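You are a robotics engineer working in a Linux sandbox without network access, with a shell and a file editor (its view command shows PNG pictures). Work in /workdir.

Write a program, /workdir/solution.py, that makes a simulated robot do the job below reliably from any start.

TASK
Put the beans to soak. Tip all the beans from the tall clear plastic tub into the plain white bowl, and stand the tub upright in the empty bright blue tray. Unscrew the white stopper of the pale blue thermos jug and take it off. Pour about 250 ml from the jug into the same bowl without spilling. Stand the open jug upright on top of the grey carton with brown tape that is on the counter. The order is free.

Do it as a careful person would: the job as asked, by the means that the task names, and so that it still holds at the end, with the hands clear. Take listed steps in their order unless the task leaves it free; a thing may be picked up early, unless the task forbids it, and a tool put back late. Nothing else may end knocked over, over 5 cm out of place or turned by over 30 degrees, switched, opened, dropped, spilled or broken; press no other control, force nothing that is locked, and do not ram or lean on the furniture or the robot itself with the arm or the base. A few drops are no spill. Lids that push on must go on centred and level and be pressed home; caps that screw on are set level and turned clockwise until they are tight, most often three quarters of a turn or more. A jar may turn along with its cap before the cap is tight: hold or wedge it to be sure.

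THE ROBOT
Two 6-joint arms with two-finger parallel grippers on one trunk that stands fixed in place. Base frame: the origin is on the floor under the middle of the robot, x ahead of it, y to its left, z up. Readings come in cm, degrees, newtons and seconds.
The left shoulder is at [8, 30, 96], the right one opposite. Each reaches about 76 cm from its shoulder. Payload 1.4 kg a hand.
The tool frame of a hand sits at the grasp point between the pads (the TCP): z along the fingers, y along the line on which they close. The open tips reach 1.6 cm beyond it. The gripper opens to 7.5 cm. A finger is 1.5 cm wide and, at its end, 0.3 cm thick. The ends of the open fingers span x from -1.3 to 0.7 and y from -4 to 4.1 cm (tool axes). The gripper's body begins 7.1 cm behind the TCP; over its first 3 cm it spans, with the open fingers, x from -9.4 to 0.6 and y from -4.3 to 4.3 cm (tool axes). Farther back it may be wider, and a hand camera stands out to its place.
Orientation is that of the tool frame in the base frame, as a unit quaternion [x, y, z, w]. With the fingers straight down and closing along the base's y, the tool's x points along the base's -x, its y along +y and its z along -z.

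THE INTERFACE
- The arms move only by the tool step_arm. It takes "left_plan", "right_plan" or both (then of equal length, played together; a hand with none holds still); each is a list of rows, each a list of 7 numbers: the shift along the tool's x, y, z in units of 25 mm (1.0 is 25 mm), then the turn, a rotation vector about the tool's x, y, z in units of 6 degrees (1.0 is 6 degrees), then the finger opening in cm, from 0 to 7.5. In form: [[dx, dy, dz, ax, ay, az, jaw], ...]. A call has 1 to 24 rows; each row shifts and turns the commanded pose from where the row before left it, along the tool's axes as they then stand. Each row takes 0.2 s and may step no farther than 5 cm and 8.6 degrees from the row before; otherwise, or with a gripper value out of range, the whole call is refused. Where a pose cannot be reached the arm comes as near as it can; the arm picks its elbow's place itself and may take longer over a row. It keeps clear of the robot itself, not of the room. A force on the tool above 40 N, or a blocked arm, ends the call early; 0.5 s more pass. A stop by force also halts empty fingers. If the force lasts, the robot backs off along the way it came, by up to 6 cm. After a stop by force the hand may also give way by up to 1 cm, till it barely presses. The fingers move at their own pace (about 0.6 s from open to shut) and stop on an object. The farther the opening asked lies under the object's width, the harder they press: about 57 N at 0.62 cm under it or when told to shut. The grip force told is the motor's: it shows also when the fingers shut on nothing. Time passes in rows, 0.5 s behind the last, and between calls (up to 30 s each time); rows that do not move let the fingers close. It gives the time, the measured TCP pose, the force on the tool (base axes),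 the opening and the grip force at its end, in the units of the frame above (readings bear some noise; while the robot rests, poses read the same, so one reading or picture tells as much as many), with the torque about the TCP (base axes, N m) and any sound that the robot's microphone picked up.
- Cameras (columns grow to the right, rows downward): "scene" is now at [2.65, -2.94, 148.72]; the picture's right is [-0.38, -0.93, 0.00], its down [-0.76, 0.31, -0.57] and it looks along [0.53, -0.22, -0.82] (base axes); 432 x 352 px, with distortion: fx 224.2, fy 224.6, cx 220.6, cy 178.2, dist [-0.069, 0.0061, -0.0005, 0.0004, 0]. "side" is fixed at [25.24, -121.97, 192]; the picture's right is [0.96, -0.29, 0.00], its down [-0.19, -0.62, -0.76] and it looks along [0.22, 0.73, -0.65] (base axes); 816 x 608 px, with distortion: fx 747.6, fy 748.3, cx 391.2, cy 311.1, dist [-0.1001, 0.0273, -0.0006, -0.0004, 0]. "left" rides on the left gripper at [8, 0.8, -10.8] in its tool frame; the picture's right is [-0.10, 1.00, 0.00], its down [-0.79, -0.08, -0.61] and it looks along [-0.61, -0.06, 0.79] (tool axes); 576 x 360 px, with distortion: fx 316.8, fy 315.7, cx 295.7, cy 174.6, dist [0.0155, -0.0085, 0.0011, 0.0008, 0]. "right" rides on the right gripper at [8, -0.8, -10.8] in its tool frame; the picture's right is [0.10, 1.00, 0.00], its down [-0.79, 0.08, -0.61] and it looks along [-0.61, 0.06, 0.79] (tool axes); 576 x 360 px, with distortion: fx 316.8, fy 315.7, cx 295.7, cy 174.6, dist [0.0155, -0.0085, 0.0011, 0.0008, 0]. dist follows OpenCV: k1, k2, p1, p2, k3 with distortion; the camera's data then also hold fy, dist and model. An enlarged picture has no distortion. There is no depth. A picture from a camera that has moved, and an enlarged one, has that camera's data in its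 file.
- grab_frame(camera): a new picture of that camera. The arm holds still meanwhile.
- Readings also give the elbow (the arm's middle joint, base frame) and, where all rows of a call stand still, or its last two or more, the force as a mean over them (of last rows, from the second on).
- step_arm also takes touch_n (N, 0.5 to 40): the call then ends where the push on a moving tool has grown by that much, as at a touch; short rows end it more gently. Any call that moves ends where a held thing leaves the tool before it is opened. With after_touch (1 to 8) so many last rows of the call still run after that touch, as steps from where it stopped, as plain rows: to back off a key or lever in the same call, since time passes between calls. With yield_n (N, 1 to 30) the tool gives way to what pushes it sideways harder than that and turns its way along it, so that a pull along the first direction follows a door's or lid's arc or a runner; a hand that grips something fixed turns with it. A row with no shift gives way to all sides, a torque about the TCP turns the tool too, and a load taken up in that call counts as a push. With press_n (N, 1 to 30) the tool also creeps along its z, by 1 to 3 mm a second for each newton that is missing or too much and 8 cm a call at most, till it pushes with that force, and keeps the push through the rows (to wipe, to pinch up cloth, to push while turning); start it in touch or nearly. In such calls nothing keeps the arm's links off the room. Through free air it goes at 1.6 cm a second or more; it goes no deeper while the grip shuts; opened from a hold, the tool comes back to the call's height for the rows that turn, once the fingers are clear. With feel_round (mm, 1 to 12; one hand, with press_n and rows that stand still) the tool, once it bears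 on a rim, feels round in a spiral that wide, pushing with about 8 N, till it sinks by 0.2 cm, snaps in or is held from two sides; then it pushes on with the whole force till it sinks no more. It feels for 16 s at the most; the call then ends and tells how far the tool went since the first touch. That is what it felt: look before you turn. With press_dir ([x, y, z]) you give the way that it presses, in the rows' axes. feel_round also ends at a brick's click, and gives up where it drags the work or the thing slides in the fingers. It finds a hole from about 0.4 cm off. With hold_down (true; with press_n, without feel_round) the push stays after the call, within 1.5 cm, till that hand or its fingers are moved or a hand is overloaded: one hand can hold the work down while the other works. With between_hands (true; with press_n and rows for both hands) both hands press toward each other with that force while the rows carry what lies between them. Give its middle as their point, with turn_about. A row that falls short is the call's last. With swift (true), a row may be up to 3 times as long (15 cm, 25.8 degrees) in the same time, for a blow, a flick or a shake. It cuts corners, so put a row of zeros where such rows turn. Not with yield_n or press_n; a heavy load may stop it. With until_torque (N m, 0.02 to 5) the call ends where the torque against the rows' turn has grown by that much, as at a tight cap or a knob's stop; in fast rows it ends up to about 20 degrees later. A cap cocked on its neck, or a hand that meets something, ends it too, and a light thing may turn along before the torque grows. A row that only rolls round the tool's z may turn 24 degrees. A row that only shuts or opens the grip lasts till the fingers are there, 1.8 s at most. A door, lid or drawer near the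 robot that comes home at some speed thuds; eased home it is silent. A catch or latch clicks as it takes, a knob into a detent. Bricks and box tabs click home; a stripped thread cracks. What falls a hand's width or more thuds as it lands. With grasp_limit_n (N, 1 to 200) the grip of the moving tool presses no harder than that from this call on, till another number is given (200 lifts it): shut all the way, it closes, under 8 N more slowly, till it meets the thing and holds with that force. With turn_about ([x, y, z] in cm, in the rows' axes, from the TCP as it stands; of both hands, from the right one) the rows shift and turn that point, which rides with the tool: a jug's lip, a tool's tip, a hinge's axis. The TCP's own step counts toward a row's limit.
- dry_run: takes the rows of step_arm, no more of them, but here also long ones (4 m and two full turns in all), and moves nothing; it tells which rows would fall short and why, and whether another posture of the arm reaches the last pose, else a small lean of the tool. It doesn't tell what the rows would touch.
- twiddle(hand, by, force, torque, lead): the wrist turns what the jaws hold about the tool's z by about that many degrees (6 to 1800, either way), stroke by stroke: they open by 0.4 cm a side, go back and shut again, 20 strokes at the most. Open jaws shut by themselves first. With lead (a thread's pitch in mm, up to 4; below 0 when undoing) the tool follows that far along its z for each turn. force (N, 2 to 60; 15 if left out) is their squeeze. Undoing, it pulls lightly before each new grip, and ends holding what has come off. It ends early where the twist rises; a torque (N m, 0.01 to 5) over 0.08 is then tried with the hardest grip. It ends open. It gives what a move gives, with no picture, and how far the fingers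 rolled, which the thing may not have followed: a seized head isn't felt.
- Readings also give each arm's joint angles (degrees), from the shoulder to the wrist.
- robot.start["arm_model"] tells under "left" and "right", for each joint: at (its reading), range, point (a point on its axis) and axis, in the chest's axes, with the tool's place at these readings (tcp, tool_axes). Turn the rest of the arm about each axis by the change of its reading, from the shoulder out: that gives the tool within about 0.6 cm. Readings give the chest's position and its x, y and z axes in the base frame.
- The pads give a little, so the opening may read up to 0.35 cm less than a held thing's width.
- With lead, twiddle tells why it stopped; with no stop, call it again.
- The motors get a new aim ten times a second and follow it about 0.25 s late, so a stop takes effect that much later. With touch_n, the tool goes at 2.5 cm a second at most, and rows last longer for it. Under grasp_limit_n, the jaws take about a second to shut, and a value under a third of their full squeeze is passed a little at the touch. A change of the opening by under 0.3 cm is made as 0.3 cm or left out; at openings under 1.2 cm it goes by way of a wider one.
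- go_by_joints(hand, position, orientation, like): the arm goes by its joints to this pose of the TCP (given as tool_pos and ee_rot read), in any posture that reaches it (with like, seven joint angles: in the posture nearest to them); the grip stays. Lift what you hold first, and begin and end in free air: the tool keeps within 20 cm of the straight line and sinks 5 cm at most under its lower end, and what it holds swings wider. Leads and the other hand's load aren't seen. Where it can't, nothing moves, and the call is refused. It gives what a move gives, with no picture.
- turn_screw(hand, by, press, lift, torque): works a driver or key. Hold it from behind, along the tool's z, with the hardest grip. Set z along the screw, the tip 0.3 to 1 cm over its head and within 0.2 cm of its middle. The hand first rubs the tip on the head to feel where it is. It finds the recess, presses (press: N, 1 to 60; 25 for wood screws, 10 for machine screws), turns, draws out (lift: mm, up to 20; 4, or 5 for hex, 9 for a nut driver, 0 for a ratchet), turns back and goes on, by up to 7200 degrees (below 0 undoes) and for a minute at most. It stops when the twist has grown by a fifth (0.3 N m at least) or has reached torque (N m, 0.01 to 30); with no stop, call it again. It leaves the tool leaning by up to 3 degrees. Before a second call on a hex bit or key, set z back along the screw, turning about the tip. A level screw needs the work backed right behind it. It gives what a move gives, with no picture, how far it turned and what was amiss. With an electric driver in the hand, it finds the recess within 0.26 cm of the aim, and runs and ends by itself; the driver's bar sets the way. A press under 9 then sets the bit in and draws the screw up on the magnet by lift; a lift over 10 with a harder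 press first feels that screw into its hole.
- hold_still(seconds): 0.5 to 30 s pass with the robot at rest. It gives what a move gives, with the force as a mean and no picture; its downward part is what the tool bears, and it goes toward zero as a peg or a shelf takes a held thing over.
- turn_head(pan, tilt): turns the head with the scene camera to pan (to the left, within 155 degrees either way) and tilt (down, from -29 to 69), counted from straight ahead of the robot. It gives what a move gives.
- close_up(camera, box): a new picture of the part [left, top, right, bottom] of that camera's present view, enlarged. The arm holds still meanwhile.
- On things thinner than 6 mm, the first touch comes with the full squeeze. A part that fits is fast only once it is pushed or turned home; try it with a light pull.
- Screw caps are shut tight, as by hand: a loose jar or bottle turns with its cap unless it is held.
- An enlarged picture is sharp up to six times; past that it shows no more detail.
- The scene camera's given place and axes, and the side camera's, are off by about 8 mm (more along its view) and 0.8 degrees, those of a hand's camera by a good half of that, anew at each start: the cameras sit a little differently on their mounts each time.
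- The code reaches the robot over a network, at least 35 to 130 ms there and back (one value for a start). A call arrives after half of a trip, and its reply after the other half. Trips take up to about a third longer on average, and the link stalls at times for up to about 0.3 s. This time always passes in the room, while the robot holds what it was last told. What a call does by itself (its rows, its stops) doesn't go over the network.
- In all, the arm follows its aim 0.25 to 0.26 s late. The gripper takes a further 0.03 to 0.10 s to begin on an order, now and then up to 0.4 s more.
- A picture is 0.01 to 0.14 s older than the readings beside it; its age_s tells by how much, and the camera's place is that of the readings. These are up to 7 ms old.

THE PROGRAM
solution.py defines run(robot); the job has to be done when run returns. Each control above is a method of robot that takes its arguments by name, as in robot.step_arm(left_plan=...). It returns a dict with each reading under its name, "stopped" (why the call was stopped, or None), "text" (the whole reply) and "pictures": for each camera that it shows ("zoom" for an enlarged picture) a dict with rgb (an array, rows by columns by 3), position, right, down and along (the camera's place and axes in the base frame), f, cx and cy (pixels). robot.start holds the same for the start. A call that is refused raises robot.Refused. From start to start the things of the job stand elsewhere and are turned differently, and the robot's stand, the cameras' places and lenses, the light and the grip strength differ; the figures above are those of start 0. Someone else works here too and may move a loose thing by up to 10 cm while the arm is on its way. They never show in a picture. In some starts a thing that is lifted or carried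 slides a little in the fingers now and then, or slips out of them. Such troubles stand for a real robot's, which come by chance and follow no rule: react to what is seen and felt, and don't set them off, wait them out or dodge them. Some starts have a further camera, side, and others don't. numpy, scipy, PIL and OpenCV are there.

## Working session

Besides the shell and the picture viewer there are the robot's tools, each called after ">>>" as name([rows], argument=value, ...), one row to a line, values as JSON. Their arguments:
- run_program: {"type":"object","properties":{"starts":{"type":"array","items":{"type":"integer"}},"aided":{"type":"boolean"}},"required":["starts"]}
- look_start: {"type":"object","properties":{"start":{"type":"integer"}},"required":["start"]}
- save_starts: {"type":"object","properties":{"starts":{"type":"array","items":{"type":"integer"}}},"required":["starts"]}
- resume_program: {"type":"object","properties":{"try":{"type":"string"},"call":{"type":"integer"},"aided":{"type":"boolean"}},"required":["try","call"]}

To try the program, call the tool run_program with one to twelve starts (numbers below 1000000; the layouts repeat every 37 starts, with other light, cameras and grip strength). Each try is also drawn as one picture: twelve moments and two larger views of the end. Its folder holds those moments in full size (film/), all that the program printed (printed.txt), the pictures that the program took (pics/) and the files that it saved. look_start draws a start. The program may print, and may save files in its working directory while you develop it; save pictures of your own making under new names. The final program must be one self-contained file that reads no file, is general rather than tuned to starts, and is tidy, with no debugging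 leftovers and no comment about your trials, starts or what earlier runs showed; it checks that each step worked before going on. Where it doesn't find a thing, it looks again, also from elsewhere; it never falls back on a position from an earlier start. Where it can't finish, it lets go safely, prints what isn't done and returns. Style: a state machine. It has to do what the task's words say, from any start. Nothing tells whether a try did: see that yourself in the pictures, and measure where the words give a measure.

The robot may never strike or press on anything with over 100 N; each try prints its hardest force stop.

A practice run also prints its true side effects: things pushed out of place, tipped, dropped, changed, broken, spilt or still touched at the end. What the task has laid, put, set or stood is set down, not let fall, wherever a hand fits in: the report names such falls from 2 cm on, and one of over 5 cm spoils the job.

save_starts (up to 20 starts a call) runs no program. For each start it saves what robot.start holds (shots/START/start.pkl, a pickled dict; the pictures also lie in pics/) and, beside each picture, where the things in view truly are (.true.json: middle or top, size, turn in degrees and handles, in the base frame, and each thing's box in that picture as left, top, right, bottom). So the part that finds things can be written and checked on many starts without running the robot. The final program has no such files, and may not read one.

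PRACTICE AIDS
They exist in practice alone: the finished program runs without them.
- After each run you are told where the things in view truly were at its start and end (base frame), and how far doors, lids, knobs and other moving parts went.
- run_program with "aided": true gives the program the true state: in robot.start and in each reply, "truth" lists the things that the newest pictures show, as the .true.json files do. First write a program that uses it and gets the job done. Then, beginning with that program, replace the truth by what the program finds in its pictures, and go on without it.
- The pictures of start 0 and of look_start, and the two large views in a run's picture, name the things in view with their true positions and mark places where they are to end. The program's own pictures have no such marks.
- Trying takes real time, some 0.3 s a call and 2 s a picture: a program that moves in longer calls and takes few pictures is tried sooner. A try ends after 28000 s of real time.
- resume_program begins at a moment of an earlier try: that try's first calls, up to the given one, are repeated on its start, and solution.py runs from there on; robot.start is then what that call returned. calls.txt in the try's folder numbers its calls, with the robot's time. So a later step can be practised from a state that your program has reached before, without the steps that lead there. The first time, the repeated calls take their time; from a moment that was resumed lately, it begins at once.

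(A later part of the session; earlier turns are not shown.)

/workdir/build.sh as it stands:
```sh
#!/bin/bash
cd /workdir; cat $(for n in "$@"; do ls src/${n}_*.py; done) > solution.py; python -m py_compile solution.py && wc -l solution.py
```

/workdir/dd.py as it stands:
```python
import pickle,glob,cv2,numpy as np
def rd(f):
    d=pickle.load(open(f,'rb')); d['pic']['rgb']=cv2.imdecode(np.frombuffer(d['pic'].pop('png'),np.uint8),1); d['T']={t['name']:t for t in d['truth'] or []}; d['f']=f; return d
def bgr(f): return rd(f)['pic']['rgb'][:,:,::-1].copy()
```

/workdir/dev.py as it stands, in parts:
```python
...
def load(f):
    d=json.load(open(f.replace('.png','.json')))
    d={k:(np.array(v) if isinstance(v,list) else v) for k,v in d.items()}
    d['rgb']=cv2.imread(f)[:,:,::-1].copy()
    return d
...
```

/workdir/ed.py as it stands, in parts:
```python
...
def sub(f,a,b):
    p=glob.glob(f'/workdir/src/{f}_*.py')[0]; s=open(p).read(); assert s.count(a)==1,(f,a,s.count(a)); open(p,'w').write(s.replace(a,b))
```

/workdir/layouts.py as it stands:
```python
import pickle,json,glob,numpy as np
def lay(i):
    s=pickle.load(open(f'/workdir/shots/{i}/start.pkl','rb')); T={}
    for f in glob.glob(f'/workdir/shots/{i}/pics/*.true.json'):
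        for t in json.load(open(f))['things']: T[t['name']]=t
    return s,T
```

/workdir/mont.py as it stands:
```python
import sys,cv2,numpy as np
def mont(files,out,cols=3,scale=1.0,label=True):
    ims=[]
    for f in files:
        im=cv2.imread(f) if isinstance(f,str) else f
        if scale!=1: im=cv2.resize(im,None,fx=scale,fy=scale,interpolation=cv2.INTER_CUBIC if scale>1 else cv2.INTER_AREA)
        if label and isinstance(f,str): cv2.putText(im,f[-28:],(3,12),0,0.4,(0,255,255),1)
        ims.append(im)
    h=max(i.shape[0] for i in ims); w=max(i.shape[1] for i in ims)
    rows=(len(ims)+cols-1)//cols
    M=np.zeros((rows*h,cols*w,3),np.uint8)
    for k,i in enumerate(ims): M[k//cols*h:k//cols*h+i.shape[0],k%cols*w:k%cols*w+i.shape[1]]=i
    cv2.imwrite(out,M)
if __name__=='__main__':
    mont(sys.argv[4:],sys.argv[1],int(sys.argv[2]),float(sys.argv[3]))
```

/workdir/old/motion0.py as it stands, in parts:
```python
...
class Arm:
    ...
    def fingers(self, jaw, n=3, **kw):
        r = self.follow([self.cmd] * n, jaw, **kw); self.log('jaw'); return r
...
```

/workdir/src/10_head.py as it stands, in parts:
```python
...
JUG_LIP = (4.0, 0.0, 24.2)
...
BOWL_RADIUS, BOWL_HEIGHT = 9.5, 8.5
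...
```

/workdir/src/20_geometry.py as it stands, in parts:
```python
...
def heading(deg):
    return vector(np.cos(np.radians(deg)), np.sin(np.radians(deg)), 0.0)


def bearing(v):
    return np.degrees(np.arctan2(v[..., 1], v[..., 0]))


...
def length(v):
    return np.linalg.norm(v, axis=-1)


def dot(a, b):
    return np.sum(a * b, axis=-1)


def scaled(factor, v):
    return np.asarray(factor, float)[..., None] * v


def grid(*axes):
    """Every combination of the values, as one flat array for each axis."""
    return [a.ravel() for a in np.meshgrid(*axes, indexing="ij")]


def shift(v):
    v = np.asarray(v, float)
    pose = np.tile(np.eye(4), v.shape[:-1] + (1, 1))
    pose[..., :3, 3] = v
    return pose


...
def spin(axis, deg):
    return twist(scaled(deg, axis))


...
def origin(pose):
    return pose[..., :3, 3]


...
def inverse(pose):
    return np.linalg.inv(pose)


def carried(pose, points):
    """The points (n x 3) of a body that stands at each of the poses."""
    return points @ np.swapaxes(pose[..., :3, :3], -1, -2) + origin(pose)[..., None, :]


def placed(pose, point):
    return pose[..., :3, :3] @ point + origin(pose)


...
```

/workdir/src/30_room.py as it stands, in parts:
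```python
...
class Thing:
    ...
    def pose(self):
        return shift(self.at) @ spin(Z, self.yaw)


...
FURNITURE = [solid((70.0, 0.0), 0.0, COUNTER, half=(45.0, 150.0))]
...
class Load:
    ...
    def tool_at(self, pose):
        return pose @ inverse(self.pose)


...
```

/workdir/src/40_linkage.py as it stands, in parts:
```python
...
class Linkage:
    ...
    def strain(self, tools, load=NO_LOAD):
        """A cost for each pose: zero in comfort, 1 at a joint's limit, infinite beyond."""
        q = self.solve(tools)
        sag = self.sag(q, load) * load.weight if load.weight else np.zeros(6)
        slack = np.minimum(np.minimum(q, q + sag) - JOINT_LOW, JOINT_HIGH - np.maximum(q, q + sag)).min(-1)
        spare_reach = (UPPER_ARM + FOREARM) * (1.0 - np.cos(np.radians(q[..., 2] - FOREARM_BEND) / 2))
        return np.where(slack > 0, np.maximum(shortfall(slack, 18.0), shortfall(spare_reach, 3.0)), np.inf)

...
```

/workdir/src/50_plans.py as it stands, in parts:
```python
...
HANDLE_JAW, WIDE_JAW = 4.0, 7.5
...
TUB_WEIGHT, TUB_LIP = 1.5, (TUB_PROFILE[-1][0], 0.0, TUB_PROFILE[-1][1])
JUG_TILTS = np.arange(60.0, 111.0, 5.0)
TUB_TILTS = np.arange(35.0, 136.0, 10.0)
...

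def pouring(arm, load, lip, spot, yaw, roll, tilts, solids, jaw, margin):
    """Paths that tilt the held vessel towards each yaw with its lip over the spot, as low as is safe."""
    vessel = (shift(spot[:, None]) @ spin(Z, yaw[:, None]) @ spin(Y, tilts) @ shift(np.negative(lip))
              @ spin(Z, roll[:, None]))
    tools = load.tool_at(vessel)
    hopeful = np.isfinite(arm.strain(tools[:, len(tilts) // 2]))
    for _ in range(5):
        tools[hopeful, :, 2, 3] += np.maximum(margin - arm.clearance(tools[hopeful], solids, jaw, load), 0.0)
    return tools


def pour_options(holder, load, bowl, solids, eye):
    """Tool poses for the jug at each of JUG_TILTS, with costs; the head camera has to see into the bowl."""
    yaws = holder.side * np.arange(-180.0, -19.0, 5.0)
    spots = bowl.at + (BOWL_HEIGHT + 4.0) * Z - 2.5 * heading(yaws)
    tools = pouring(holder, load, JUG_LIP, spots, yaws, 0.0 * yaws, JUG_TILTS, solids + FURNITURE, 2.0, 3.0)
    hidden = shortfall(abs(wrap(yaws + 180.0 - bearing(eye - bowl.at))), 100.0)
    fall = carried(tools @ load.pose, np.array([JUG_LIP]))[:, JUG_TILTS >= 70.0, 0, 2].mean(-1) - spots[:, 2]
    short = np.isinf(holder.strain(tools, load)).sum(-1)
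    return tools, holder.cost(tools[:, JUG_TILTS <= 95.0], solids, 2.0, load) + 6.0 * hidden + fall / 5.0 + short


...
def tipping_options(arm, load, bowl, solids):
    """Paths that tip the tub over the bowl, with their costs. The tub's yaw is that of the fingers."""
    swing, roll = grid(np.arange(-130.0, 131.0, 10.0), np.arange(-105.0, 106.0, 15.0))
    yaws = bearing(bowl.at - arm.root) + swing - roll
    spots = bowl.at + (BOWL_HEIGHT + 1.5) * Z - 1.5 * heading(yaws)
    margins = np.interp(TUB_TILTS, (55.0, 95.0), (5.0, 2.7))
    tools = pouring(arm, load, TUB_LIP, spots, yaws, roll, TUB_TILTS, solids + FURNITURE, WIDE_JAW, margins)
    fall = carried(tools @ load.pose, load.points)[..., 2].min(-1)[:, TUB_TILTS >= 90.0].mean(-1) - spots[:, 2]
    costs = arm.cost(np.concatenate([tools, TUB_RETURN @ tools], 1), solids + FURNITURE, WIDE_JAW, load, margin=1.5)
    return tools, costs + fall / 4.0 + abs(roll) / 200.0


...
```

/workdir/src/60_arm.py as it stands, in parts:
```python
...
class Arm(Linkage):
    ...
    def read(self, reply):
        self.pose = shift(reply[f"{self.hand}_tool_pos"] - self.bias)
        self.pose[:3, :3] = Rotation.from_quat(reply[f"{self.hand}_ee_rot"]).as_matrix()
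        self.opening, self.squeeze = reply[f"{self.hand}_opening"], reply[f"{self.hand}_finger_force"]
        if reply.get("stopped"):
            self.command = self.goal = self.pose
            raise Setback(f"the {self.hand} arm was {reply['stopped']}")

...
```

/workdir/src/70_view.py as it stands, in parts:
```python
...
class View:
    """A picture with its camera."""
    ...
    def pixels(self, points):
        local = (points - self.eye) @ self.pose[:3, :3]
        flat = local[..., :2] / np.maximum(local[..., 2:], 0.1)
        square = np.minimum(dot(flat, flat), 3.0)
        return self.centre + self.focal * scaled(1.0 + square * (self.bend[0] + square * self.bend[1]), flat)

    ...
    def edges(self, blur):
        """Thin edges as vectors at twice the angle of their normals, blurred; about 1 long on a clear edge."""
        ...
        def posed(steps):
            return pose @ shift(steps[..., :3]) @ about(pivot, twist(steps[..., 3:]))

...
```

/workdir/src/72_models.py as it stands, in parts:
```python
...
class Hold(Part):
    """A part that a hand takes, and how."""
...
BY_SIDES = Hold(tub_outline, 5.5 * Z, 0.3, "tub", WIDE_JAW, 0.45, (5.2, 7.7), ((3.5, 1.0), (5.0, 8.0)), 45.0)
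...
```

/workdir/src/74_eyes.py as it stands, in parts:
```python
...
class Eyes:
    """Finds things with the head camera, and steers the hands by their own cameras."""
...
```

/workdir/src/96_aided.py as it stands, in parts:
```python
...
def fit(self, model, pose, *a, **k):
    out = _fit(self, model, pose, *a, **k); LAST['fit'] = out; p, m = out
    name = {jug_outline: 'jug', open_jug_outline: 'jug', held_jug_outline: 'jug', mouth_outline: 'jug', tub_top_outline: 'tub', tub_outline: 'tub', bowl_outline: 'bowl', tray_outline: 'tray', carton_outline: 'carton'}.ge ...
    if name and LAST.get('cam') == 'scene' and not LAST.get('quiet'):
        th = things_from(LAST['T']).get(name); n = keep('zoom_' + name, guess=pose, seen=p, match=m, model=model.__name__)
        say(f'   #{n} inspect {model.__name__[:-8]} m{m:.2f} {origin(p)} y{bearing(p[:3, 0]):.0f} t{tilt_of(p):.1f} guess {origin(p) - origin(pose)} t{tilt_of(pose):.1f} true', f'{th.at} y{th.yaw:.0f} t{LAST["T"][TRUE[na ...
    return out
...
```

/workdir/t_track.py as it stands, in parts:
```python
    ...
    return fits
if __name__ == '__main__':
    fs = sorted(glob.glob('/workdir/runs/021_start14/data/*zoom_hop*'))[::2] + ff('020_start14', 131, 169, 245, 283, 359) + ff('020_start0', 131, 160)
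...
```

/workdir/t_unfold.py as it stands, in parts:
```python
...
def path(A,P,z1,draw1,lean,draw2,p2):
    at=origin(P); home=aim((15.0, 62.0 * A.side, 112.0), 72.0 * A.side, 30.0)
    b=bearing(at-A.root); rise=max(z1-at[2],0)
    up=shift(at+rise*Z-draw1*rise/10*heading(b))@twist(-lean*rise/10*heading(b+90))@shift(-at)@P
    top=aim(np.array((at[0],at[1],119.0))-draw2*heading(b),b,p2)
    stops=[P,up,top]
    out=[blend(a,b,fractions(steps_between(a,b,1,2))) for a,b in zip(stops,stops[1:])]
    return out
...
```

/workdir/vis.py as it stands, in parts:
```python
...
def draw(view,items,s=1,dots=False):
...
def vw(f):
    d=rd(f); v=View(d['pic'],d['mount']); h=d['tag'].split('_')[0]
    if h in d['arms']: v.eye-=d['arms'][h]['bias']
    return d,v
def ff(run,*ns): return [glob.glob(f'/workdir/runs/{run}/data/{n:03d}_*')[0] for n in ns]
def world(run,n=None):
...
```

```bash
cd /workdir && mkdir -p old/v32 && cp src/* old/v32/ 2>/dev/null; python /tmp/tt.py 23 17 32 2>&1 | cut -c1-200; python /tmp/tt2.py 23 17 32 11 7
```

```text
23 l 23.0 2.5 n4 | 2.5 n8 s-30 r105 t0 e135 f6.3 | 2.2 n14 s20 r-105 t0 e125 f6.2 | 2.0 n40 s-20 r105 t0 e117 f5.8 2.2s
23 l 30.0 2.7 n2 | 2.7 n2 s20 r-105 t0 e135 f6.4 | 2.5 n6 s20 r-105 t0 e125 f6.2 | 2.2 n16 s-10 r105 t0 e117 f5.7 1.9s
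23 l 37.0 inf n0 | - | - | 2.8 n4 s20 r-105 t40 e117 f5.2 2.0s
23 r 23.0 1.0 n6 | 0.7 n29 s-70 r30 t-40 e135 f1.4 | 0.7 n58 s-70 r30 t-40 e125 f1.2 | 0.7 n104 s70 r-30 t40 e117 f1.2 2.9s
23 r 30.0 1.8 n2 | 1.0 n19 s70 r-30 t40 e135 f2.0 | 0.8 n34 s-70 r30 t-40 e125 f1.7 | 0.7 n76 s70 r-30 t40 e117 f1.5 3.0s
23 r 37.0 inf n0 | 1.7 n4 s70 r-30 t40 e135 f2.9 | 1.1 n18 s70 r-30 t40 e125 f2.7 | 1.0 n42 s70 r-30 t40 e117 f2.4 2.7s
17 l 23.0 inf n0 | - | - | - 1.0s
17 l 30.0 inf n0 | - | - | - 1.0s
17 l 37.0 inf n0 | - | - | - 0.9s
17 r 23.0 0.9 n8 | 0.7 n34 s-70 r30 t-40 e135 f1.4 | 0.7 n60 s-70 r30 t-40 e125 f1.2 | 0.6 n110 s-50 r30 t0 e117 f1.8 2.7s
17 r 30.0 1.5 n4 | 1.0 n24 s-70 r30 t-40 e135 f2.0 | 0.8 n38 s-70 r30 t-40 e125 f1.7 | 0.7 n70 s-70 r30 t-40 e117 f1.5 2.5s
17 r 37.0 inf n0 | 1.7 n4 s70 r-30 t40 e135 f2.9 | 1.1 n18 s70 r-30 t40 e125 f2.7 | 0.9 n48 s-70 r30 t-40 e117 f2.4 2.5s
32 l 23.0 inf n0 | - | - | - 0.4s
32 l 30.0 inf n0 | - | - | - 0.4s
32 l 37.0 inf n0 | - | - | - 0.4s
32 r 23.0 1.1 n6 | 0.7 n30 s70 r-30 t40 e135 f1.4 | 0.7 n58 s-70 r30 t-40 e125 f1.2 | 0.8 n100 s-70 r30 t-40 e117 f1.2 2.7s
32 r 30.0 1.8 n2 | 1.0 n20 s70 r-30 t40 e135 f2.0 | 0.8 n32 s70 r-30 t40 e125 f1.7 | 0.8 n74 s70 r-30 t40 e117 f1.5 2.8s
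32 r 37.0 inf n0 | 1.7 n4 s-70 r30 t-40 e135 f2.9 | 1.3 n18 s-70 r30 t-40 e125 f2.7 | 1.2 n50 s-70 r30 t-40 e117 f2.4 2.9s
23 | l p23 g0.0 tip 2.5 f6.6 r105 tray 2.4 room 5.1/0.7 | r p23 g0.0 tip 0.8 f1.5 r-30 tray 9.0 room 1.9/1.1
17 | l - | r p23 g0.0 tip 0.7 f1.5 r30 tray 10.4 room -0.1/0.5
32 | l - | r p23 g0.0 tip 0.8 f1.5 r30 tray 12.1 room 0.1/0.6
11 | l - | r p23 g0.0 tip 0.8 f1.5 r-30 tray 7.4 room 1.3/0.4
 7 | l - | r p23 g0.0 tip 0.7 f1.5 r30 tray 5.5 room 2.0/1.3
```

```bash
cd /workdir && cat ed.py && python - <<'EOF'
from ed import sub
sub(50, '''def pouring(arm, load, lip, spot, yaw, roll, tilts, solids, jaw, margin):
    """Paths that tilt the held vessel towards each yaw with its lip over the spot, as low as is safe."""
    vessel = (shift(spot[:, None]) @ spin(Z, yaw[:, None]) @ spin(Y, tilts) @ shift(np.negative(lip))
              @ spin(Z, roll[:, None]))
    tools = load.tool_at(vessel)
    hopeful = np.isfinite(arm.strain(tools[:, len(tilts) // 2]))
''', '''def pouring(arm, load, lip, spot, yaw, tilts, rolls, solids, jaw, margin):
    """Paths that tilt the held vessel towards each yaw with its lip over the spot, as low as is safe."""
    vessel = shift(spot[:, None]) @ spin(Z, yaw[:, None]) @ spin(Y, tilts) @ shift(np.negative(lip)) @ spin(Z, rolls)
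    tools = load.tool_at(vessel)
    hopeful = np.isfinite(arm.strain(tools[:, tools.shape[1] // 2]))
''')
sub(50, "tools = pouring(holder, load, JUG_LIP, spots, yaws, 0.0 * yaws, JUG_TILTS, solids + FURNITURE, 2.0, 3.0)",
        "tools = pouring(holder, load, JUG_LIP, spots, yaws, JUG_TILTS, 0.0, solids + FURNITURE, 2.0, 3.0)")
sub(50, '''    """Paths that tip the tub over the bowl, with their costs. The tub's yaw is that of the fingers."""
    swing, roll = grid(np.arange(-130.0, 131.0, 10.0), np.arange(-105.0, 106.0, 15.0))
    yaws = bearing(bowl.at - arm.root) + swing - roll
    spots = bowl.at + (BOWL_HEIGHT + 1.5) * Z - 1.5 * heading(yaws)
    margins = np.interp(TUB_TILTS, (55.0, 95.0), (5.0, 2.7))
    tools = pouring(arm, load, TUB_LIP, spots, yaws, roll, TUB_TILTS, solids + FURNITURE, WIDE_JAW, margins)
''', '''    """Paths that tip the tub over the bowl, with their costs. It may roll on the way, or stop short at a pinch."""
    swing, roll, twirl, short = grid(np.arange(-130.0, 131.0, 10.0), np.arange(-105.0, 106.0, 15.0),
                                     [-40.0, 0.0, 40.0], [0.0, 10.0, 18.0])
    yaws = bearing(bowl.at - arm.root) + swing - roll
    spots = bowl.at + (BOWL_HEIGHT + 1.5) * Z - 1.5 * heading(yaws)
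    tilts = np.minimum(TUB_TILTS, TUB_TILTS[-1] - short[:, None])
    rolls = roll[:, None] + scaled(twirl, np.linspace(-0.5, 0.5, len(TUB_TILTS)))
    margins = np.interp(TUB_TILTS, (55.0, 95.0), (5.0, 2.7))
    tools = pouring(arm, load, TUB_LIP, spots, yaws, tilts, rolls, solids + FURNITURE, WIDE_JAW, margins)
''')
sub(50, "    return tools, costs + fall / 4.0 + abs(roll) / 200.0\n", "    return tools, costs + fall / 4.0 + (abs(roll) + abs(twirl)) / 200.0 + (short / 10.0) ** 2\n")
EOF
grep -n "pouring" src/*.py
```

```text
import glob
def sub(f,a,b):
    p=glob.glob(f'/workdir/src/{f}_*.py')[0]; s=open(p).read(); assert s.count(a)==1,(f,a,s.count(a)); open(p,'w').write(s.replace(a,b))
src/50_plans.py:126:def pouring(arm, load, lip, spot, yaw, tilts, rolls, solids, jaw, margin):
src/50_plans.py:140:    tools = pouring(holder, load, JUG_LIP, spots, yaws, JUG_TILTS, 0.0, solids + FURNITURE, 2.0, 3.0)
src/50_plans.py:209:    tools = pouring(arm, load, TUB_LIP, spots, yaws, tilts, rolls, solids + FURNITURE, WIDE_JAW, margins)
```

```bash
cd /workdir && python - <<'EOF'
from ed import sub
sub(50, "    tilts = np.minimum(TUB_TILTS, TUB_TILTS[-1] - short[:, None])\n", "    tilts = TUB_TILTS - scaled(short, np.linspace(0.0, 1.0, len(TUB_TILTS)))\n")
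EOF
cat > /tmp/ap.py <<'EOF'
import sys,re; sys.path.insert(0,'/workdir')
from vis import *
NEU=[0.0]
def match(self, poses, outline, blur):
    starts, ends = (self.pixels(carried(poses, outline[:, k])) for k in (0, 1))
    right, down = np.moveaxis(ends - starts, -1, 0)
    mid=(starts+ends)/2
    field = self.read(self.edges(blur), mid)
    agreement = (field[..., 0] * (down ** 2 - right ** 2) - 2.0 * field[..., 1] * right * down)
    v=np.clip(agreement / (right ** 2 + down ** 2 + 1e-9), -0.2, 1.0)
    return np.where(((mid>=0)&(mid<=self.size-1)).all(-1),v,NEU[0]).mean(-1)
View.match=match
def approach(run):
    out=[]
    for f in sorted(glob.glob(run+'/data/*t_tub.pkl')):
        d=rd(f)
        if 'tub' in d['things']: out.append(f)
        elif out: break
    return out
if __name__=='__main__':
  for run in sorted(glob.glob('/workdir/runs/'+sys.argv[1])):
    o=''
    for k,f in enumerate(approach(run)[:4]):
        d,v=vw(f); a=d['arms'][d['tag'].split('_')[0]]; reach=(3.,2.5,1.5,1.5)[k]
        sp,db=(reach,)*3+(8.,8.,6.),[0.013*reach**2]*3+[0.03]*3
        z=lambda p: placed(p,5.5*Z)[2]+a['bias'][2]-90.5
        o+=' | %.2f %+.1f'%(d['match'],z(d['seen']))
        g=d['guess'].copy()
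        if k: g[2,3]+=last-z(g) if abs(last-z(g))>1.5 else 0
        for n in (0.25,0.4):
            NEU[0]=n; p,m=v.fit(tub_outline,g,sp,5.5*Z,db); o+=' %+.1f'%z(p)
        last=z(p)
    print(run[14:17],run[23:],o,flush=True)
EOF
(python /tmp/ap.py '035*' > /tmp/a1.txt &  python /tmp/ap.py '03[34]*' > /tmp/a2.txt; wait); cat /tmp/a1.txt /tmp/a2.txt
```

```text
035 103  | 0.49 +1.5 +1.5 +1.5 | 0.58 +1.2 +1.3 +1.3 | 0.58 +1.4 +1.4 +1.2 | 0.58 +1.4 +1.4 +1.4
035 42  | 0.64 +2.0 +2.0 +2.0 | 0.70 +1.7 +1.6 +1.7 | 0.65 +1.2 +1.3 +1.2 | 0.63 +1.2 +1.2 +1.2
035 44  | 0.71 +2.4 +2.3 +2.1 | 0.71 +2.2 +2.2 +2.2 | 0.63 +1.7 +1.8 +1.6 | 0.62 +1.7 +1.6 +1.6
035 47  | 0.48 -0.6 -0.7 -0.6 | 0.61 -0.6 -0.6 -0.7 | 0.59 -0.7 -0.7 -0.7
035 51  | 0.52 -1.2 -1.3 -1.3 | 0.74 -1.3 -1.3 -1.3 | 0.80 -1.1 -1.1 -1.1 | 0.70 -0.7 -0.7 -0.8
035 58  | 0.49 +0.3 +0.4 +0.3 | 0.66 +0.5 +0.5 +0.5 | 0.64 +0.3 +0.3 +0.3 | 0.62 +0.3 +0.4 +0.3
035 59  | 0.57 -0.5 -0.6 -0.6 | 0.67 -0.3 -0.3 -0.3 | 0.60 -0.2 -0.2 -0.2
035 63  | 0.53 +0.8 +0.8 +0.8 | 0.67 +0.9 +0.9 +0.9 | 0.54 +0.9 +0.9 +0.8
035 70  | 0.43 +2.2 +1.5 +1.5 | 0.33 +1.7 +1.7 +1.7 | 0.38 +2.5 +2.3 +0.3 | 0.38 +3.0 -1.5 -1.4
035 74  | 0.49 +0.3 +0.3 +0.2 | 0.64 +0.5 +0.5 +0.5 | 0.60 +0.6 +0.6 +0.6
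035 75  | 0.62 +1.8 +1.8 +1.8 | 0.53 +1.6 +1.7 +1.6 | 0.59 +1.6 +1.3 +1.2 | 0.55 +1.6 +1.5 +1.3
035 97  | 0.58 +2.9 +2.9 +2.9 | 0.63 +2.8 +2.8 +2.8 | 0.56 +2.2 +2.2 +2.2 | 0.63 +2.2 +2.2 +2.2
033 110  | 0.50 -0.3 -0.7 -0.5 | 0.63 -0.5 -0.5 -0.5 | 0.59 -0.5 -0.5 -0.5
033 80  | 0.50 +0.7 +0.7 +0.7 | 0.55 +0.9 +0.9 +0.9 | 0.60 +0.6 +0.5 +0.5
033 83  | 0.49 -0.3 -0.4 -0.3 | 0.70 -0.1 -0.1 -0.1 | 0.59 -0.1 -0.1 -0.1
033 87  | 0.56 +1.1 +1.1 +1.1 | 0.60 +1.0 +1.0 +0.9 | 0.64 +0.5 +0.5 +0.5 | 0.56 +0.4 +0.3 +0.4
033 89  | 0.36 +0.4 +0.4 -0.7 | 0.57 -0.5 -0.5 -0.5 | 0.56 -0.3 -0.3 -0.3
033 91  | 0.55 +0.4 +0.4 +0.4 | 0.72 +0.6 +0.6 +0.6 | 0.64 +0.4 +0.4 +0.4 | 0.55 +0.7 +0.3 +0.3
034 57  | 0.48 +0.7 +0.7 +0.6 | 0.67 +0.9 +0.9 +0.9 | 0.61 +1.1 +1.1 +1.1
034 59  | 0.56 -0.6 -0.6 -0.6 | 0.67 -0.2 -0.2 -0.2 | 0.58 -0.3 -0.2 -0.2
034 61  | 0.45 -1.6 -1.6 -1.6 | 0.70 -1.1 -1.1 -1.1 | 0.63 -1.1 -1.0 -1.1 | 0.63 -0.7 -1.0 -1.1
034 62  | 0.52 +0.1 +0.1 +0.1 | 0.71 +0.4 +0.4 +0.4 | 0.55 +0.3 +0.3 +0.3
034 63  | 0.54 +0.9 +0.8 +0.9 | 0.71 +0.9 +1.0 +1.0 | 0.61 +0.7 +0.7 +0.7
034 64  | 0.54 -0.6 -0.6 -0.6 | 0.79 -0.3 -0.3 -0.3 | 0.64 -0.3 -0.0 -0.3
034 65  | 0.47 +0.4 +0.5 +0.4 | 0.70 +0.6 +0.6 +0.6 | 0.60 +0.4 +0.4 +0.4
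034 67  | 0.51 +0.3 +0.3 +0.3 | 0.60 +0.4 +0.4 +0.4 | 0.57 +0.1 +0.1 +0.1 | 0.63 +0.1 +0.1 +0.1
034 68  | 0.48 -0.3 -0.3 -0.6 | 0.71 -0.4 -0.4 -0.4 | 0.58 -0.5 -0.5 -0.5 | 0.59 -0.4 -0.5 -0.4
034 71  | 0.52 +1.0 +1.0 +1.0 | 0.57 +1.4 +1.4 +1.4 | 0.57 +1.4 +1.2 +1.1
034 72  | 0.53 -0.1 -0.1 -0.1 | 0.66 -0.0 +0.0 +0.0 | 0.53 +0.1 +0.1 +0.1
```

```bash
cd /workdir && cat > /tmp/ap2.py <<'EOF'
import sys; sys.path.insert(0,'/tmp')
from ap import *
run='/workdir/runs/035_start70'; ims=[]; NEU[0]=0.35
for k,f in enumerate(approach(run)[:4]):
    d,v=vw(f); a=d['arms'][d['tag'].split('_')[0]]
    z=lambda p: placed(p,5.5*Z)[2]+a['bias'][2]-90.5
    g=d['guess'].copy(); g[2,3]-=z(g); o=''; best=(0,None)
    for s in np.arange(-3,3.1,1.):
        p,m=v.fit(tub_outline,shift(s*Z)@g,(2.5,2.5,.5,6.,6.,0.),5.5*Z,0.02); o+=' %+.1f:%.2f'%(z(p),m)
        if s<0 and m>best[0]: best=(m,p)
    print(o)
    if k in (0,1): ims+= [draw(v,[]),draw(v,[(d['seen'],tub_outline,(0,0,255)),(best[1],tub_outline,(0,255,0))])]
cv2.imwrite('/tmp/m.png',np.vstack([np.hstack(ims[:2]),np.hstack(ims[2:])]))
EOF
python /tmp/ap2.py
```

```text
 -3.0:0.36 -2.1:0.52 -0.8:0.40 +0.2:0.40 +1.5:0.43 +2.2:0.45 +2.9:0.44
 -3.1:0.39 -1.8:0.55 -1.6:0.49 +0.1:0.36 +1.0:0.35 +1.7:0.36 +3.4:0.35
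 -2.4:0.41 -1.5:0.60 -1.4:0.59 +0.3:0.41 +0.6:0.42 +2.3:0.40 +3.1:0.37
 -2.9:0.34 -1.5:0.54 -1.4:0.52 -0.0:0.39 +1.1:0.42 +1.4:0.42 +3.0:0.43
```

View /tmp/m.png

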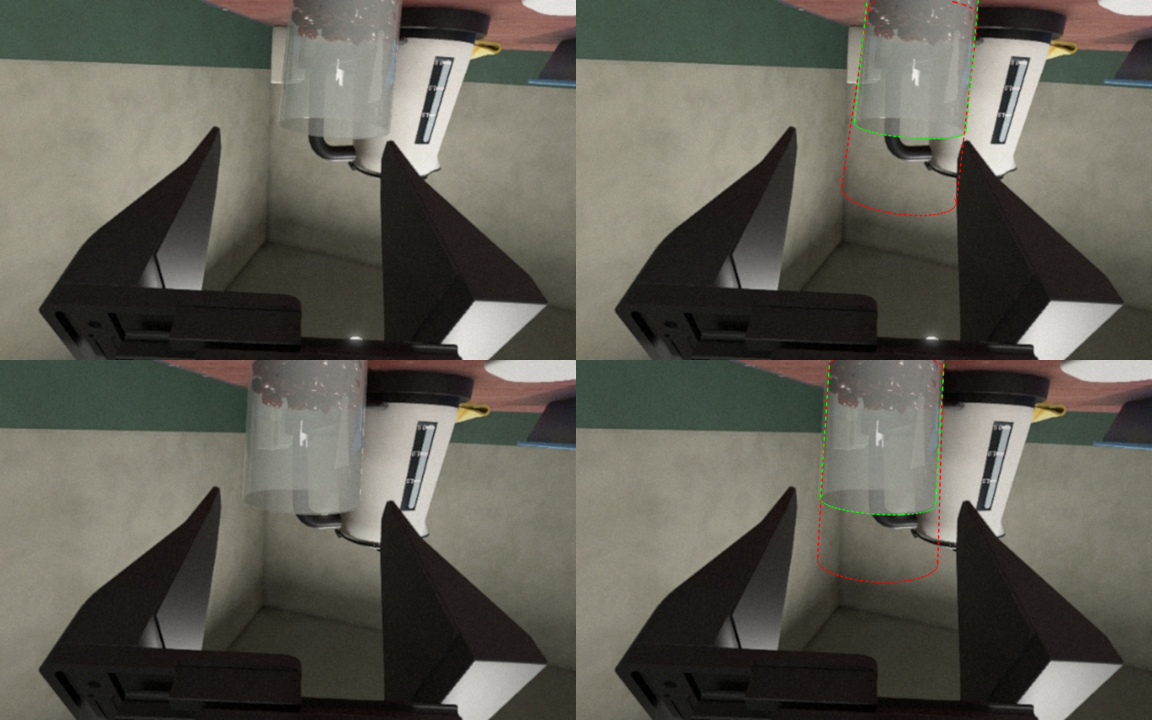

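```bash
cd /workdir && python - <<'EOF'
from ed import sub
sub(70, '''    def match(self, poses, outline, blur):
        """For each pose, the share of the outline that lies on edges of the picture."""
        starts, ends = (self.pixels(carried(poses, outline[:, k])) for k in (0, 1))
        right, down = np.moveaxis(ends - starts, -1, 0)
        field = self.read(self.edges(blur), (starts + ends) / 2)
        agreement = (field[..., 0] * (down ** 2 - right ** 2) - 2.0 * field[..., 1] * right * down)
        return np.clip(agreement / (right ** 2 + down ** 2 + 1e-9), -0.2, 1.0).mean(-1)

    def fit(self, model, pose, spread, pivot=(0.0, 0.0, 0.0), doubt=0.01):
''', '''    def match(self, poses, outline, blur, unseen=0.0):
        """For each pose, the share of the outline that lies on edges. What is out of the picture counts as unseen."""
        starts, ends = (self.pixels(carried(poses, outline[:, k])) for k in (0, 1))
        middles, (right, down) = (starts + ends) / 2, np.moveaxis(ends - starts, -1, 0)
        field = self.read(self.edges(blur), middles)
        agreement = (field[..., 0] * (down ** 2 - right ** 2) - 2.0 * field[..., 1] * right * down)
        agreement = np.clip(agreement / (right ** 2 + down ** 2 + 1e-9), -0.2, 1.0)
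        return np.where(((middles >= 0) & (middles <= self.size - 1)).all(-1), agreement, unseen).mean(-1)

    def fit(self, model, pose, spread, pivot=(0.0, 0.0, 0.0), doubt=0.01, unseen=0.0):
''')
sub(70, "scores = self.match(posed(trials * spread), outline, blur) - dot(doubt, trials ** 2)", "scores = self.match(posed(trials * spread), outline, blur, unseen) - dot(doubt, trials ** 2)")
sub(70, "return pose, float(self.match(pose[None], outline, 1.5)[0])", "return pose, float(self.match(pose[None], outline, 1.5, unseen)[0])")
sub(74, '''def slipped_jugs(view, arm):''', '''def fit_tub(view, pose, spread, doubt):
    """The tub seen from near by, and the match. A wide search would lose its faint rim, so it goes height by height."""
    spread = np.minimum(spread, (np.inf, np.inf, 0.9, np.inf, np.inf, 0.0))
    fits = [view.fit(tub_outline, pose @ shift(rise * Z), spread, BY_SIDES.middle, doubt, unseen=0.3)
            for rise in np.arange(-4.5, 3.1, 1.5)]
    return max(fits, key=lambda fit: fit[1] - 0.012 * length(origin(fit[0]) - origin(pose)))


def slipped_jugs(view, arm):''')
sub(74, '''        seen, match = view.fit(part.outline, pose, spread, part.middle, doubt)
        return seen''', '''        if part is BY_SIDES:
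            seen, match = fit_tub(view, pose, spread, doubt)
        else:
            seen, match = view.fit(part.outline, pose, spread, part.middle, doubt)
        return seen''')
sub(80, "(2.0, 1.5, 3.5, 6.0, 20.0, 0.0), 0.035)", "(1.6, 1.2, 1.2, 4.0, 7.0, 0.0), 0.035)")
EOF
cat > /tmp/ap3.py <<'EOF'
import sys,re; sys.path.insert(0,'/workdir')
from vis import *
for run in sorted(glob.glob('/workdir/runs/'+sys.argv[1])):
    o=''; fs=sorted(glob.glob(run+'/data/*t_tub.pkl')); L=None; k=0; n=0; t0=time.time(); c=0
    for f in fs:
        d,v=vw(f); a=d['arms'][d['tag'].split('_')[0]]
        if 'tub' in d['things']:
            if L is not None: break
            if k>=3: continue
            reach=(3.,2.5,1.5,1.5)[k]; sp,db=(reach,)*3+(8.,8.,6.),[0.013*reach**2]*3+[0.03]*3
            z=lambda p: placed(p,5.5*Z)[2]+a['bias'][2]-90.5
            g=d['guess'].copy()
            if k and abs(last-z(g))>1.5: g[2,3]+=last-z(g)
            p,m=fit_tub(v,g,sp,db); last=z(p); k+=1; c+=1
            o+=' %.2f %+.1f(%.1f)'%(m,z(p),length(placed(p,5.5*Z)-placed(d['seen'],5.5*Z)))
        else:
            if L is None: L=a['load']
            n+=1
            if n>4: break
            seen,m=fit_tub(v,a['pose']@L,(1.6,1.2,1.2,4.,7.,0.),0.035); c+=1
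            if m>0.36: L=inverse(a['pose'])@seen
            up=L[:3,2]
            o+=' | %.2f p%.0f h%.1f'%(m,np.degrees(np.arctan2(-up[2],-up[0])),inverse(L)[2,3])
    print(run[14:17],run[23:],o,'%.1fs'%((time.time()-t0)/max(c,1)),flush=True)
EOF
(python /tmp/ap3.py '035*' > /tmp/a1.txt &  python /tmp/ap3.py '03[34]*' > /tmp/a2.txt; wait); cat /tmp/a1.txt /tmp/a2.txt
```

```text
035 103  0.52 +1.5(0.0) 0.63 +1.2(0.1) 0.64 +1.3(0.1) | 0.63 p24 h6.9 | 0.60 p25 h6.9 | 0.69 p26 h7.1 | 0.65 p27 h6.7 1.9s
035 42  0.63 +2.0(0.0) 0.71 +1.6(0.0) 0.70 +1.2(0.0) | 0.68 p25 h7.9 | 0.68 p26 h8.0 | 0.71 p28 h7.8 | 0.72 p29 h7.7 1.8s
035 44  0.73 +2.1(0.6) 0.70 +2.2(0.0) 0.70 +1.6(0.0) | 0.66 p26 h7.1 | 0.62 p29 h6.9 | 0.60 p27 h7.1 | 0.64 p26 h6.7 1.8s
035 47  0.55 -0.8(0.3) 0.64 -0.6(0.0) 0.64 -0.7(0.0) | 0.63 p24 h6.7 | 0.61 p25 h7.0 | 0.68 p22 h6.9 | 0.60 p24 h6.8 1.8s
035 51  0.58 -1.3(0.1) 0.74 -1.3(0.0) 0.79 -1.1(0.0) | 0.65 p24 h6.6 | 0.68 p20 h7.1 | 0.66 p20 h7.0 | 0.61 p22 h6.7 1.6s
035 58  0.55 +0.3(0.0) 0.66 +0.5(0.0) 0.69 +0.3(0.0) | 0.55 p28 h9.3 | 0.68 p30 h9.1 | 0.64 p28 h8.8 | 0.61 p29 h8.9 1.6s
035 59  0.61 -0.5(0.0) 0.68 -0.3(0.0) 0.64 -0.2(0.0) | 0.69 p25 h6.8 | 0.68 p24 h6.9 | 0.71 p22 h6.9 | 0.64 p22 h6.5 1.5s
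035 63  0.56 +0.7(0.2) 0.67 +0.9(0.0) 0.60 +0.9(0.0) | 0.67 p22 h7.2 | 0.59 p24 h6.8 | 0.62 p25 h7.3 | 0.67 p25 h6.8 1.6s
035 70  0.49 -2.0(4.5) 0.53 -1.8(3.8) 0.59 -1.4(4.0) | 0.54 p20 h11.1 | 0.54 p19 h10.8 | 0.50 p20 h11.1 | 0.57 p22 h10.9 1.8s
035 74  0.54 +0.2(0.6) 0.63 +0.5(0.0) 0.65 +0.6(0.0) | 0.65 p23 h6.7 | 0.62 p24 h6.9 | 0.61 p26 h6.9 | 0.66 p25 h6.9 1.7s
035 75  0.62 +1.8(0.0) 0.54 +1.6(0.0) 0.66 +1.2(0.7) | 0.64 p26 h7.5 | 0.72 p27 h7.5 | 0.69 p27 h7.5 | 0.63 p30 h7.2 1.7s
035 97  0.58 +3.0(0.0) 0.63 +2.8(0.0) 0.66 +2.2(0.2) | 0.64 p29 h6.8 | 0.63 p30 h6.8 | 0.63 p28 h6.9 1.8s
033 110  0.56 -0.8(2.0) 0.67 -0.5(0.0) 0.65 -0.5(0.0) | 0.68 p23 h6.9 | 0.67 p23 h6.9 | 0.61 p24 h6.9 | 0.58 p25 h6.7 1.8s
033 80  0.52 +0.8(0.1) 0.55 +0.9(0.0) 0.66 +0.6(0.0) | 0.62 p26 h7.2 | 0.62 p28 h7.3 | 0.66 p25 h7.3 | 0.62 p28 h7.0 1.9s
033 83  0.57 -0.3(0.1) 0.69 -0.1(0.0) 0.65 -0.1(0.0) | 0.62 p26 h6.7 | 0.62 p25 h6.7 | 0.65 p31 h7.1 | 0.62 p31 h7.0 1.8s
033 87  0.57 +1.1(0.0) 0.58 +0.9(0.1) 0.69 +0.5(0.0) | 0.62 p23 h7.0 | 0.67 p25 h7.2 | 0.68 p25 h7.3 | 0.64 p28 h6.9 1.8s
033 89  0.49 -1.0(1.4) 0.62 -0.5(0.0) 0.60 -0.4(0.1) | 0.63 p24 h6.6 | 0.57 p21 h6.7 | 0.61 p21 h7.0 | 0.64 p21 h7.0 1.8s
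033 91  0.60 +0.3(0.0) 0.72 +0.6(0.0) 0.69 +0.4(0.1) | 0.63 p22 h7.2 | 0.50 p25 h9.4 | 0.61 p24 h9.4 | 0.63 p20 h9.1 1.6s
034 57  0.54 +0.6(0.2) 0.67 +0.9(0.0) 0.65 +1.1(0.0) | 0.68 p24 h6.8 | 0.72 p24 h7.3 | 0.73 p24 h6.9 | 0.71 p25 h7.2 1.5s
034 59  0.61 -0.5(0.2) 0.67 -0.2(0.0) 0.63 -0.2(0.0) | 0.70 p25 h6.8 | 0.72 p22 h7.1 | 0.72 p22 h7.1 | 0.63 p25 h6.7 1.6s
034 61  0.53 -1.6(0.0) 0.71 -1.4(0.6) 0.71 -1.1(0.0) | 0.67 p25 h6.7 | 0.65 p26 h7.0 | 0.68 p21 h7.2 | 0.71 p21 h7.2 1.6s
034 62  0.59 +0.1(0.1) 0.72 +0.4(0.0) 0.62 +0.3(0.0) | 0.60 p22 h6.7 | 0.60 p24 h7.4 | 0.63 p24 h7.4 | 0.64 p25 h7.0 1.7s
034 63  0.57 +0.9(0.1) 0.71 +1.0(0.0) 0.68 +0.7(0.0) | 0.69 p25 h7.3 | 0.60 p26 h7.1 | 0.67 p26 h7.2 | 0.69 p27 h6.9 1.7s
034 64  0.60 -0.7(0.1) 0.79 -0.3(0.0) 0.69 -0.3(0.0) | 0.67 p23 h7.0 | 0.68 p24 h6.9 | 0.61 p25 h7.0 | 0.68 p24 h7.0 1.8s
034 65  0.51 +0.4(0.1) 0.70 +0.6(0.0) 0.65 +0.4(0.0) | 0.65 p24 h6.9 | 0.69 p24 h6.9 | 0.60 p25 h6.7 | 0.67 p24 h6.5 1.6s
034 67  0.57 +0.3(0.0) 0.60 +0.4(0.0) 0.63 +0.1(0.0) | 0.67 p25 h6.7 | 0.60 p25 h6.6 | 0.65 p26 h6.8 | 0.64 p26 h6.3 1.6s
034 68  0.53 -0.3(0.1) 0.70 -0.4(0.0) 0.63 -0.5(0.0) | 0.64 p21 h7.0 | 0.62 p25 h7.0 | 0.60 p22 h7.1 | 0.62 p22 h6.9 1.5s
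034 71  0.56 +1.2(0.3) 0.58 +1.4(0.1) 0.63 +0.9(0.7) | 0.68 p26 h7.5 | 0.66 p27 h7.2 | 0.64 p26 h7.4 | 0.64 p26 h7.4 1.5s
034 72  0.59 -0.1(0.0) 0.66 +0.0(0.0) 0.59 +0.1(0.0) | 0.60 p23 h7.2 | 0.65 p30 h9.6 | 0.63 p29 h9.6 | 0.60 p28 h9.7 1.7s
```

```bash
cd /workdir && python - <<'EOF'
from ed import sub
sub(72, 'BY_SIDES = Hold(tub_outline, 5.5 * Z, 0.3, "tub"', 'BY_SIDES = Hold(tub_outline, 5.5 * Z, 0.38, "tub"')
sub(96, "_standing = Eyes.standing\n", """_fit_tub = fit_tub
def fit_tub(*a):
    out = _fit_tub(*a); LAST['fit'] = out; return out
_standing = Eyes.standing
""")
EOF
./build.sh 10 20 30 40 50 60 70 72 74 80 95 96 && cat fake.py | head -80; (time (seq 0 36 | xargs -P 2 -n1 python fake.py)) 2>&1 | cut -c1-170 | tail -50
```

```text
2029 solution.py
"""kinematic stand-in robot for catching plain bugs"""
import sys,os,numpy as np,pickle
from layouts import lay
os.makedirs('/tmp/fk/'+sys.argv[1],exist_ok=True); os.chdir('/tmp/fk/'+sys.argv[1])
exec(open('/workdir/solution.py').read())
class Robot:
    class Refused(Exception): pass
    def __init__(s,i):
        s.fin=0; s.start,s.T=lay(i); s.t=0; s.p={}
        for h in('left','right'):
            T=shift(s.start[h+'_tool_pos']); T[:3,:3]=Rotation.from_quat(s.start[h+'_ee_rot']).as_matrix(); s.p[h]=T
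        s.j={'left':7.5,'right':7.5}
    def rep(s):
        r=dict(t=s.t,stopped=None,truth=list(s.T.values()))
        for h,T in s.p.items():
            a=JOB[0].arms[h=="right"]; T=a.goal if a.load.weight>4 or s.fin else a.command
            r.update({h+'_tool_pos':(origin(T)+a.bias).tolist(),h+'_ee_rot':Rotation.from_matrix(T[:3,:3]).as_quat().tolist(),h+'_opening':s.j[h],h+'_wrist_force':[0,0,0],h+'_finger_force':0.})
        return r
    def step_arm(s,left_plan=None,right_plan=None,**k):
        h='left' if left_plan else 'right'; rows=left_plan or right_plan; assert len(rows)<=24
        for r in rows:
            assert np.linalg.norm(r[:3])<=2 and np.linalg.norm(r[3:6])<=8.6/6; s.t+=.2; s.j[h]=r[6]
        s.t+=.6; return s.rep()
    def go_by_joints(s,hand,position,orientation,like):
        s.t+=.9; s.pend=hand; r=s.rep(); f=sys._getframe(2); T=f.f_locals['goal']; a=f.f_locals['self']
        r.update({hand+'_tool_pos':(origin(T)+a.bias).tolist(),hand+'_ee_rot':Rotation.from_matrix(T[:3,:3]).as_quat().tolist()}); return r
    def turn_head(s,pan,tilt): return s.rep()
    def hold_still(s,seconds): s.t+=seconds; return s.rep()
    def grab_frame(s,camera): return dict(pictures={camera:s.start['pictures'][camera]},truth=list(s.T.values()))
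    def close_up(s,camera,box): return dict(pictures={'zoom':s.start['pictures'][camera]},truth=list(s.T.values()))
r=Robot(int(sys.argv[1])); TH=things_from(r.T)
def ffit(self,model,pose,*a,**k):
    LAST['fit']=(pose,.9); return pose,.9
View.fit=ffit
NAME=lambda look:look.outline.__name__[:-8].split('_')[-1]
Eyes.search=lambda self,look,places:(JOB[0].things.get(NAME(look)) or TH[NAME(look)]).pose
Eyes.scan=lambda self,look,places:(None,0.)
Arm.check_grip=lambda s:None; Arm.laden=property(lambda s:bool(s.load.name)); BY_KNOB.openings=(-1,9); Job.tub_in_tray=lambda s:within(s.things['tray'],TRAY_FLOOR,s.things['tub'].at)
def face(self,p): self.glance()
_chart=Eyes.chart
def chart(self,things):
    _chart(self,things); k=r.T.get('kettle switch'); k=np.array(k.get('centre',k.get('top'))) if k else np.array([61.6,-60,0])
    self.clutter=[solid((k[0]+11,k[1]+1.9),85,107,10.), solid((60,k[1]-35),85,107,1.,(30,5))]
Eyes.chart=chart; Eyes.bare=lambda self,at,r:np.ones(len(at),bool)
Eyes.is_open=lambda self,j:'stopper' in JOB[0].things
W=[0]
def wi(self,b): W[0]=max(W[0],(tilt_of(JOB[0].holder.held)-89)*30); return W[0]
Eyes.water_in=wi; Eyes.beans_in_tub=lambda s,t:False; Eyes.beans_in_bowl=lambda s,t:True
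Job.stopper_rise=lambda s,a:3. if s.unscrewed>560 else 0.
Job.pinch_knob=lambda s,a:a.set_jaw(0.)
keep=lambda *a,**k:0
t0=time.time(); run(r); print(sys.argv[1],JOB[0].holder.hand,'sim %.0f calls %d cpu %.0f'%(r.t,LAST['n'],time.time()-t0),JOB[0].visits[JOB[0].turn_jug])
The bowl holds 224 ml.
15 left sim 443 calls 399 cpu 12 3
The bowl holds 224 ml.
14 left sim 441 calls 398 cpu 18 3
The bowl holds 224 ml.
16 left sim 388 calls 336 cpu 12 2
The bowl holds 224 ml.
17 left sim 437 calls 392 cpu 11 3
The bowl holds 224 ml.
19 left sim 366 calls 318 cpu 11 2
The bowl holds 224 ml.
18 left sim 391 calls 342 cpu 17 2
The bowl holds 224 ml.
20 left sim 384 calls 333 cpu 17 2
The bowl holds 224 ml.
21 left sim 489 calls 439 cpu 16 3
The bowl holds 224 ml.
22 left sim 391 calls 342 cpu 12 2
The bowl holds 224 ml.
23 left sim 391 calls 341 cpu 14 2
The bowl holds 224 ml.
24 left sim 426 calls 380 cpu 12 3
The bowl holds 224 ml.
25 left sim 429 calls 388 cpu 12 3
The bowl holds 224 ml.
26 left sim 392 calls 341 cpu 12 2
The bowl holds 224 ml.
27 left sim 446 calls 401 cpu 13 3
The bowl holds 224 ml.
28 left sim 384 calls 334 cpu 12 2
The bowl holds 224 ml.
29 left sim 327 calls 276 cpu 11 1
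The bowl holds 224 ml.
30 left sim 432 calls 388 cpu 12 3
The bowl holds 224 ml.
31 left sim 387 calls 337 cpu 11 2
The bowl holds 224 ml.
32 right sim 443 calls 398 cpu 13 3
The bowl holds 224 ml.
33 left sim 426 calls 385 cpu 14 3
The bowl holds 224 ml.
34 right sim 397 calls 348 cpu 13 2
The bowl holds 224 ml.
35 left sim 385 calls 335 cpu 14 2
The bowl holds 224 ml.
36 left sim 344 calls 289 cpu 13 1

real	4m13.018s
user	7m47.048s
sys	0m23.009s
```

```bash
cd /workdir && grep -l -E "SETBACK|Traceback" /tmp/fk/*/log.txt; grep -h "== end" /tmp/fk/*/log.txt | sed 's/.*{/{/' | sort | uniq -c; ./build.sh 10 20 30 40 50 60 70 72 74 80 95 96 97
```

```text
     37 {'stopper': True, 'water': True, 'jug': True, 'beans': True, 'tub': True}
2035 solution.py
```

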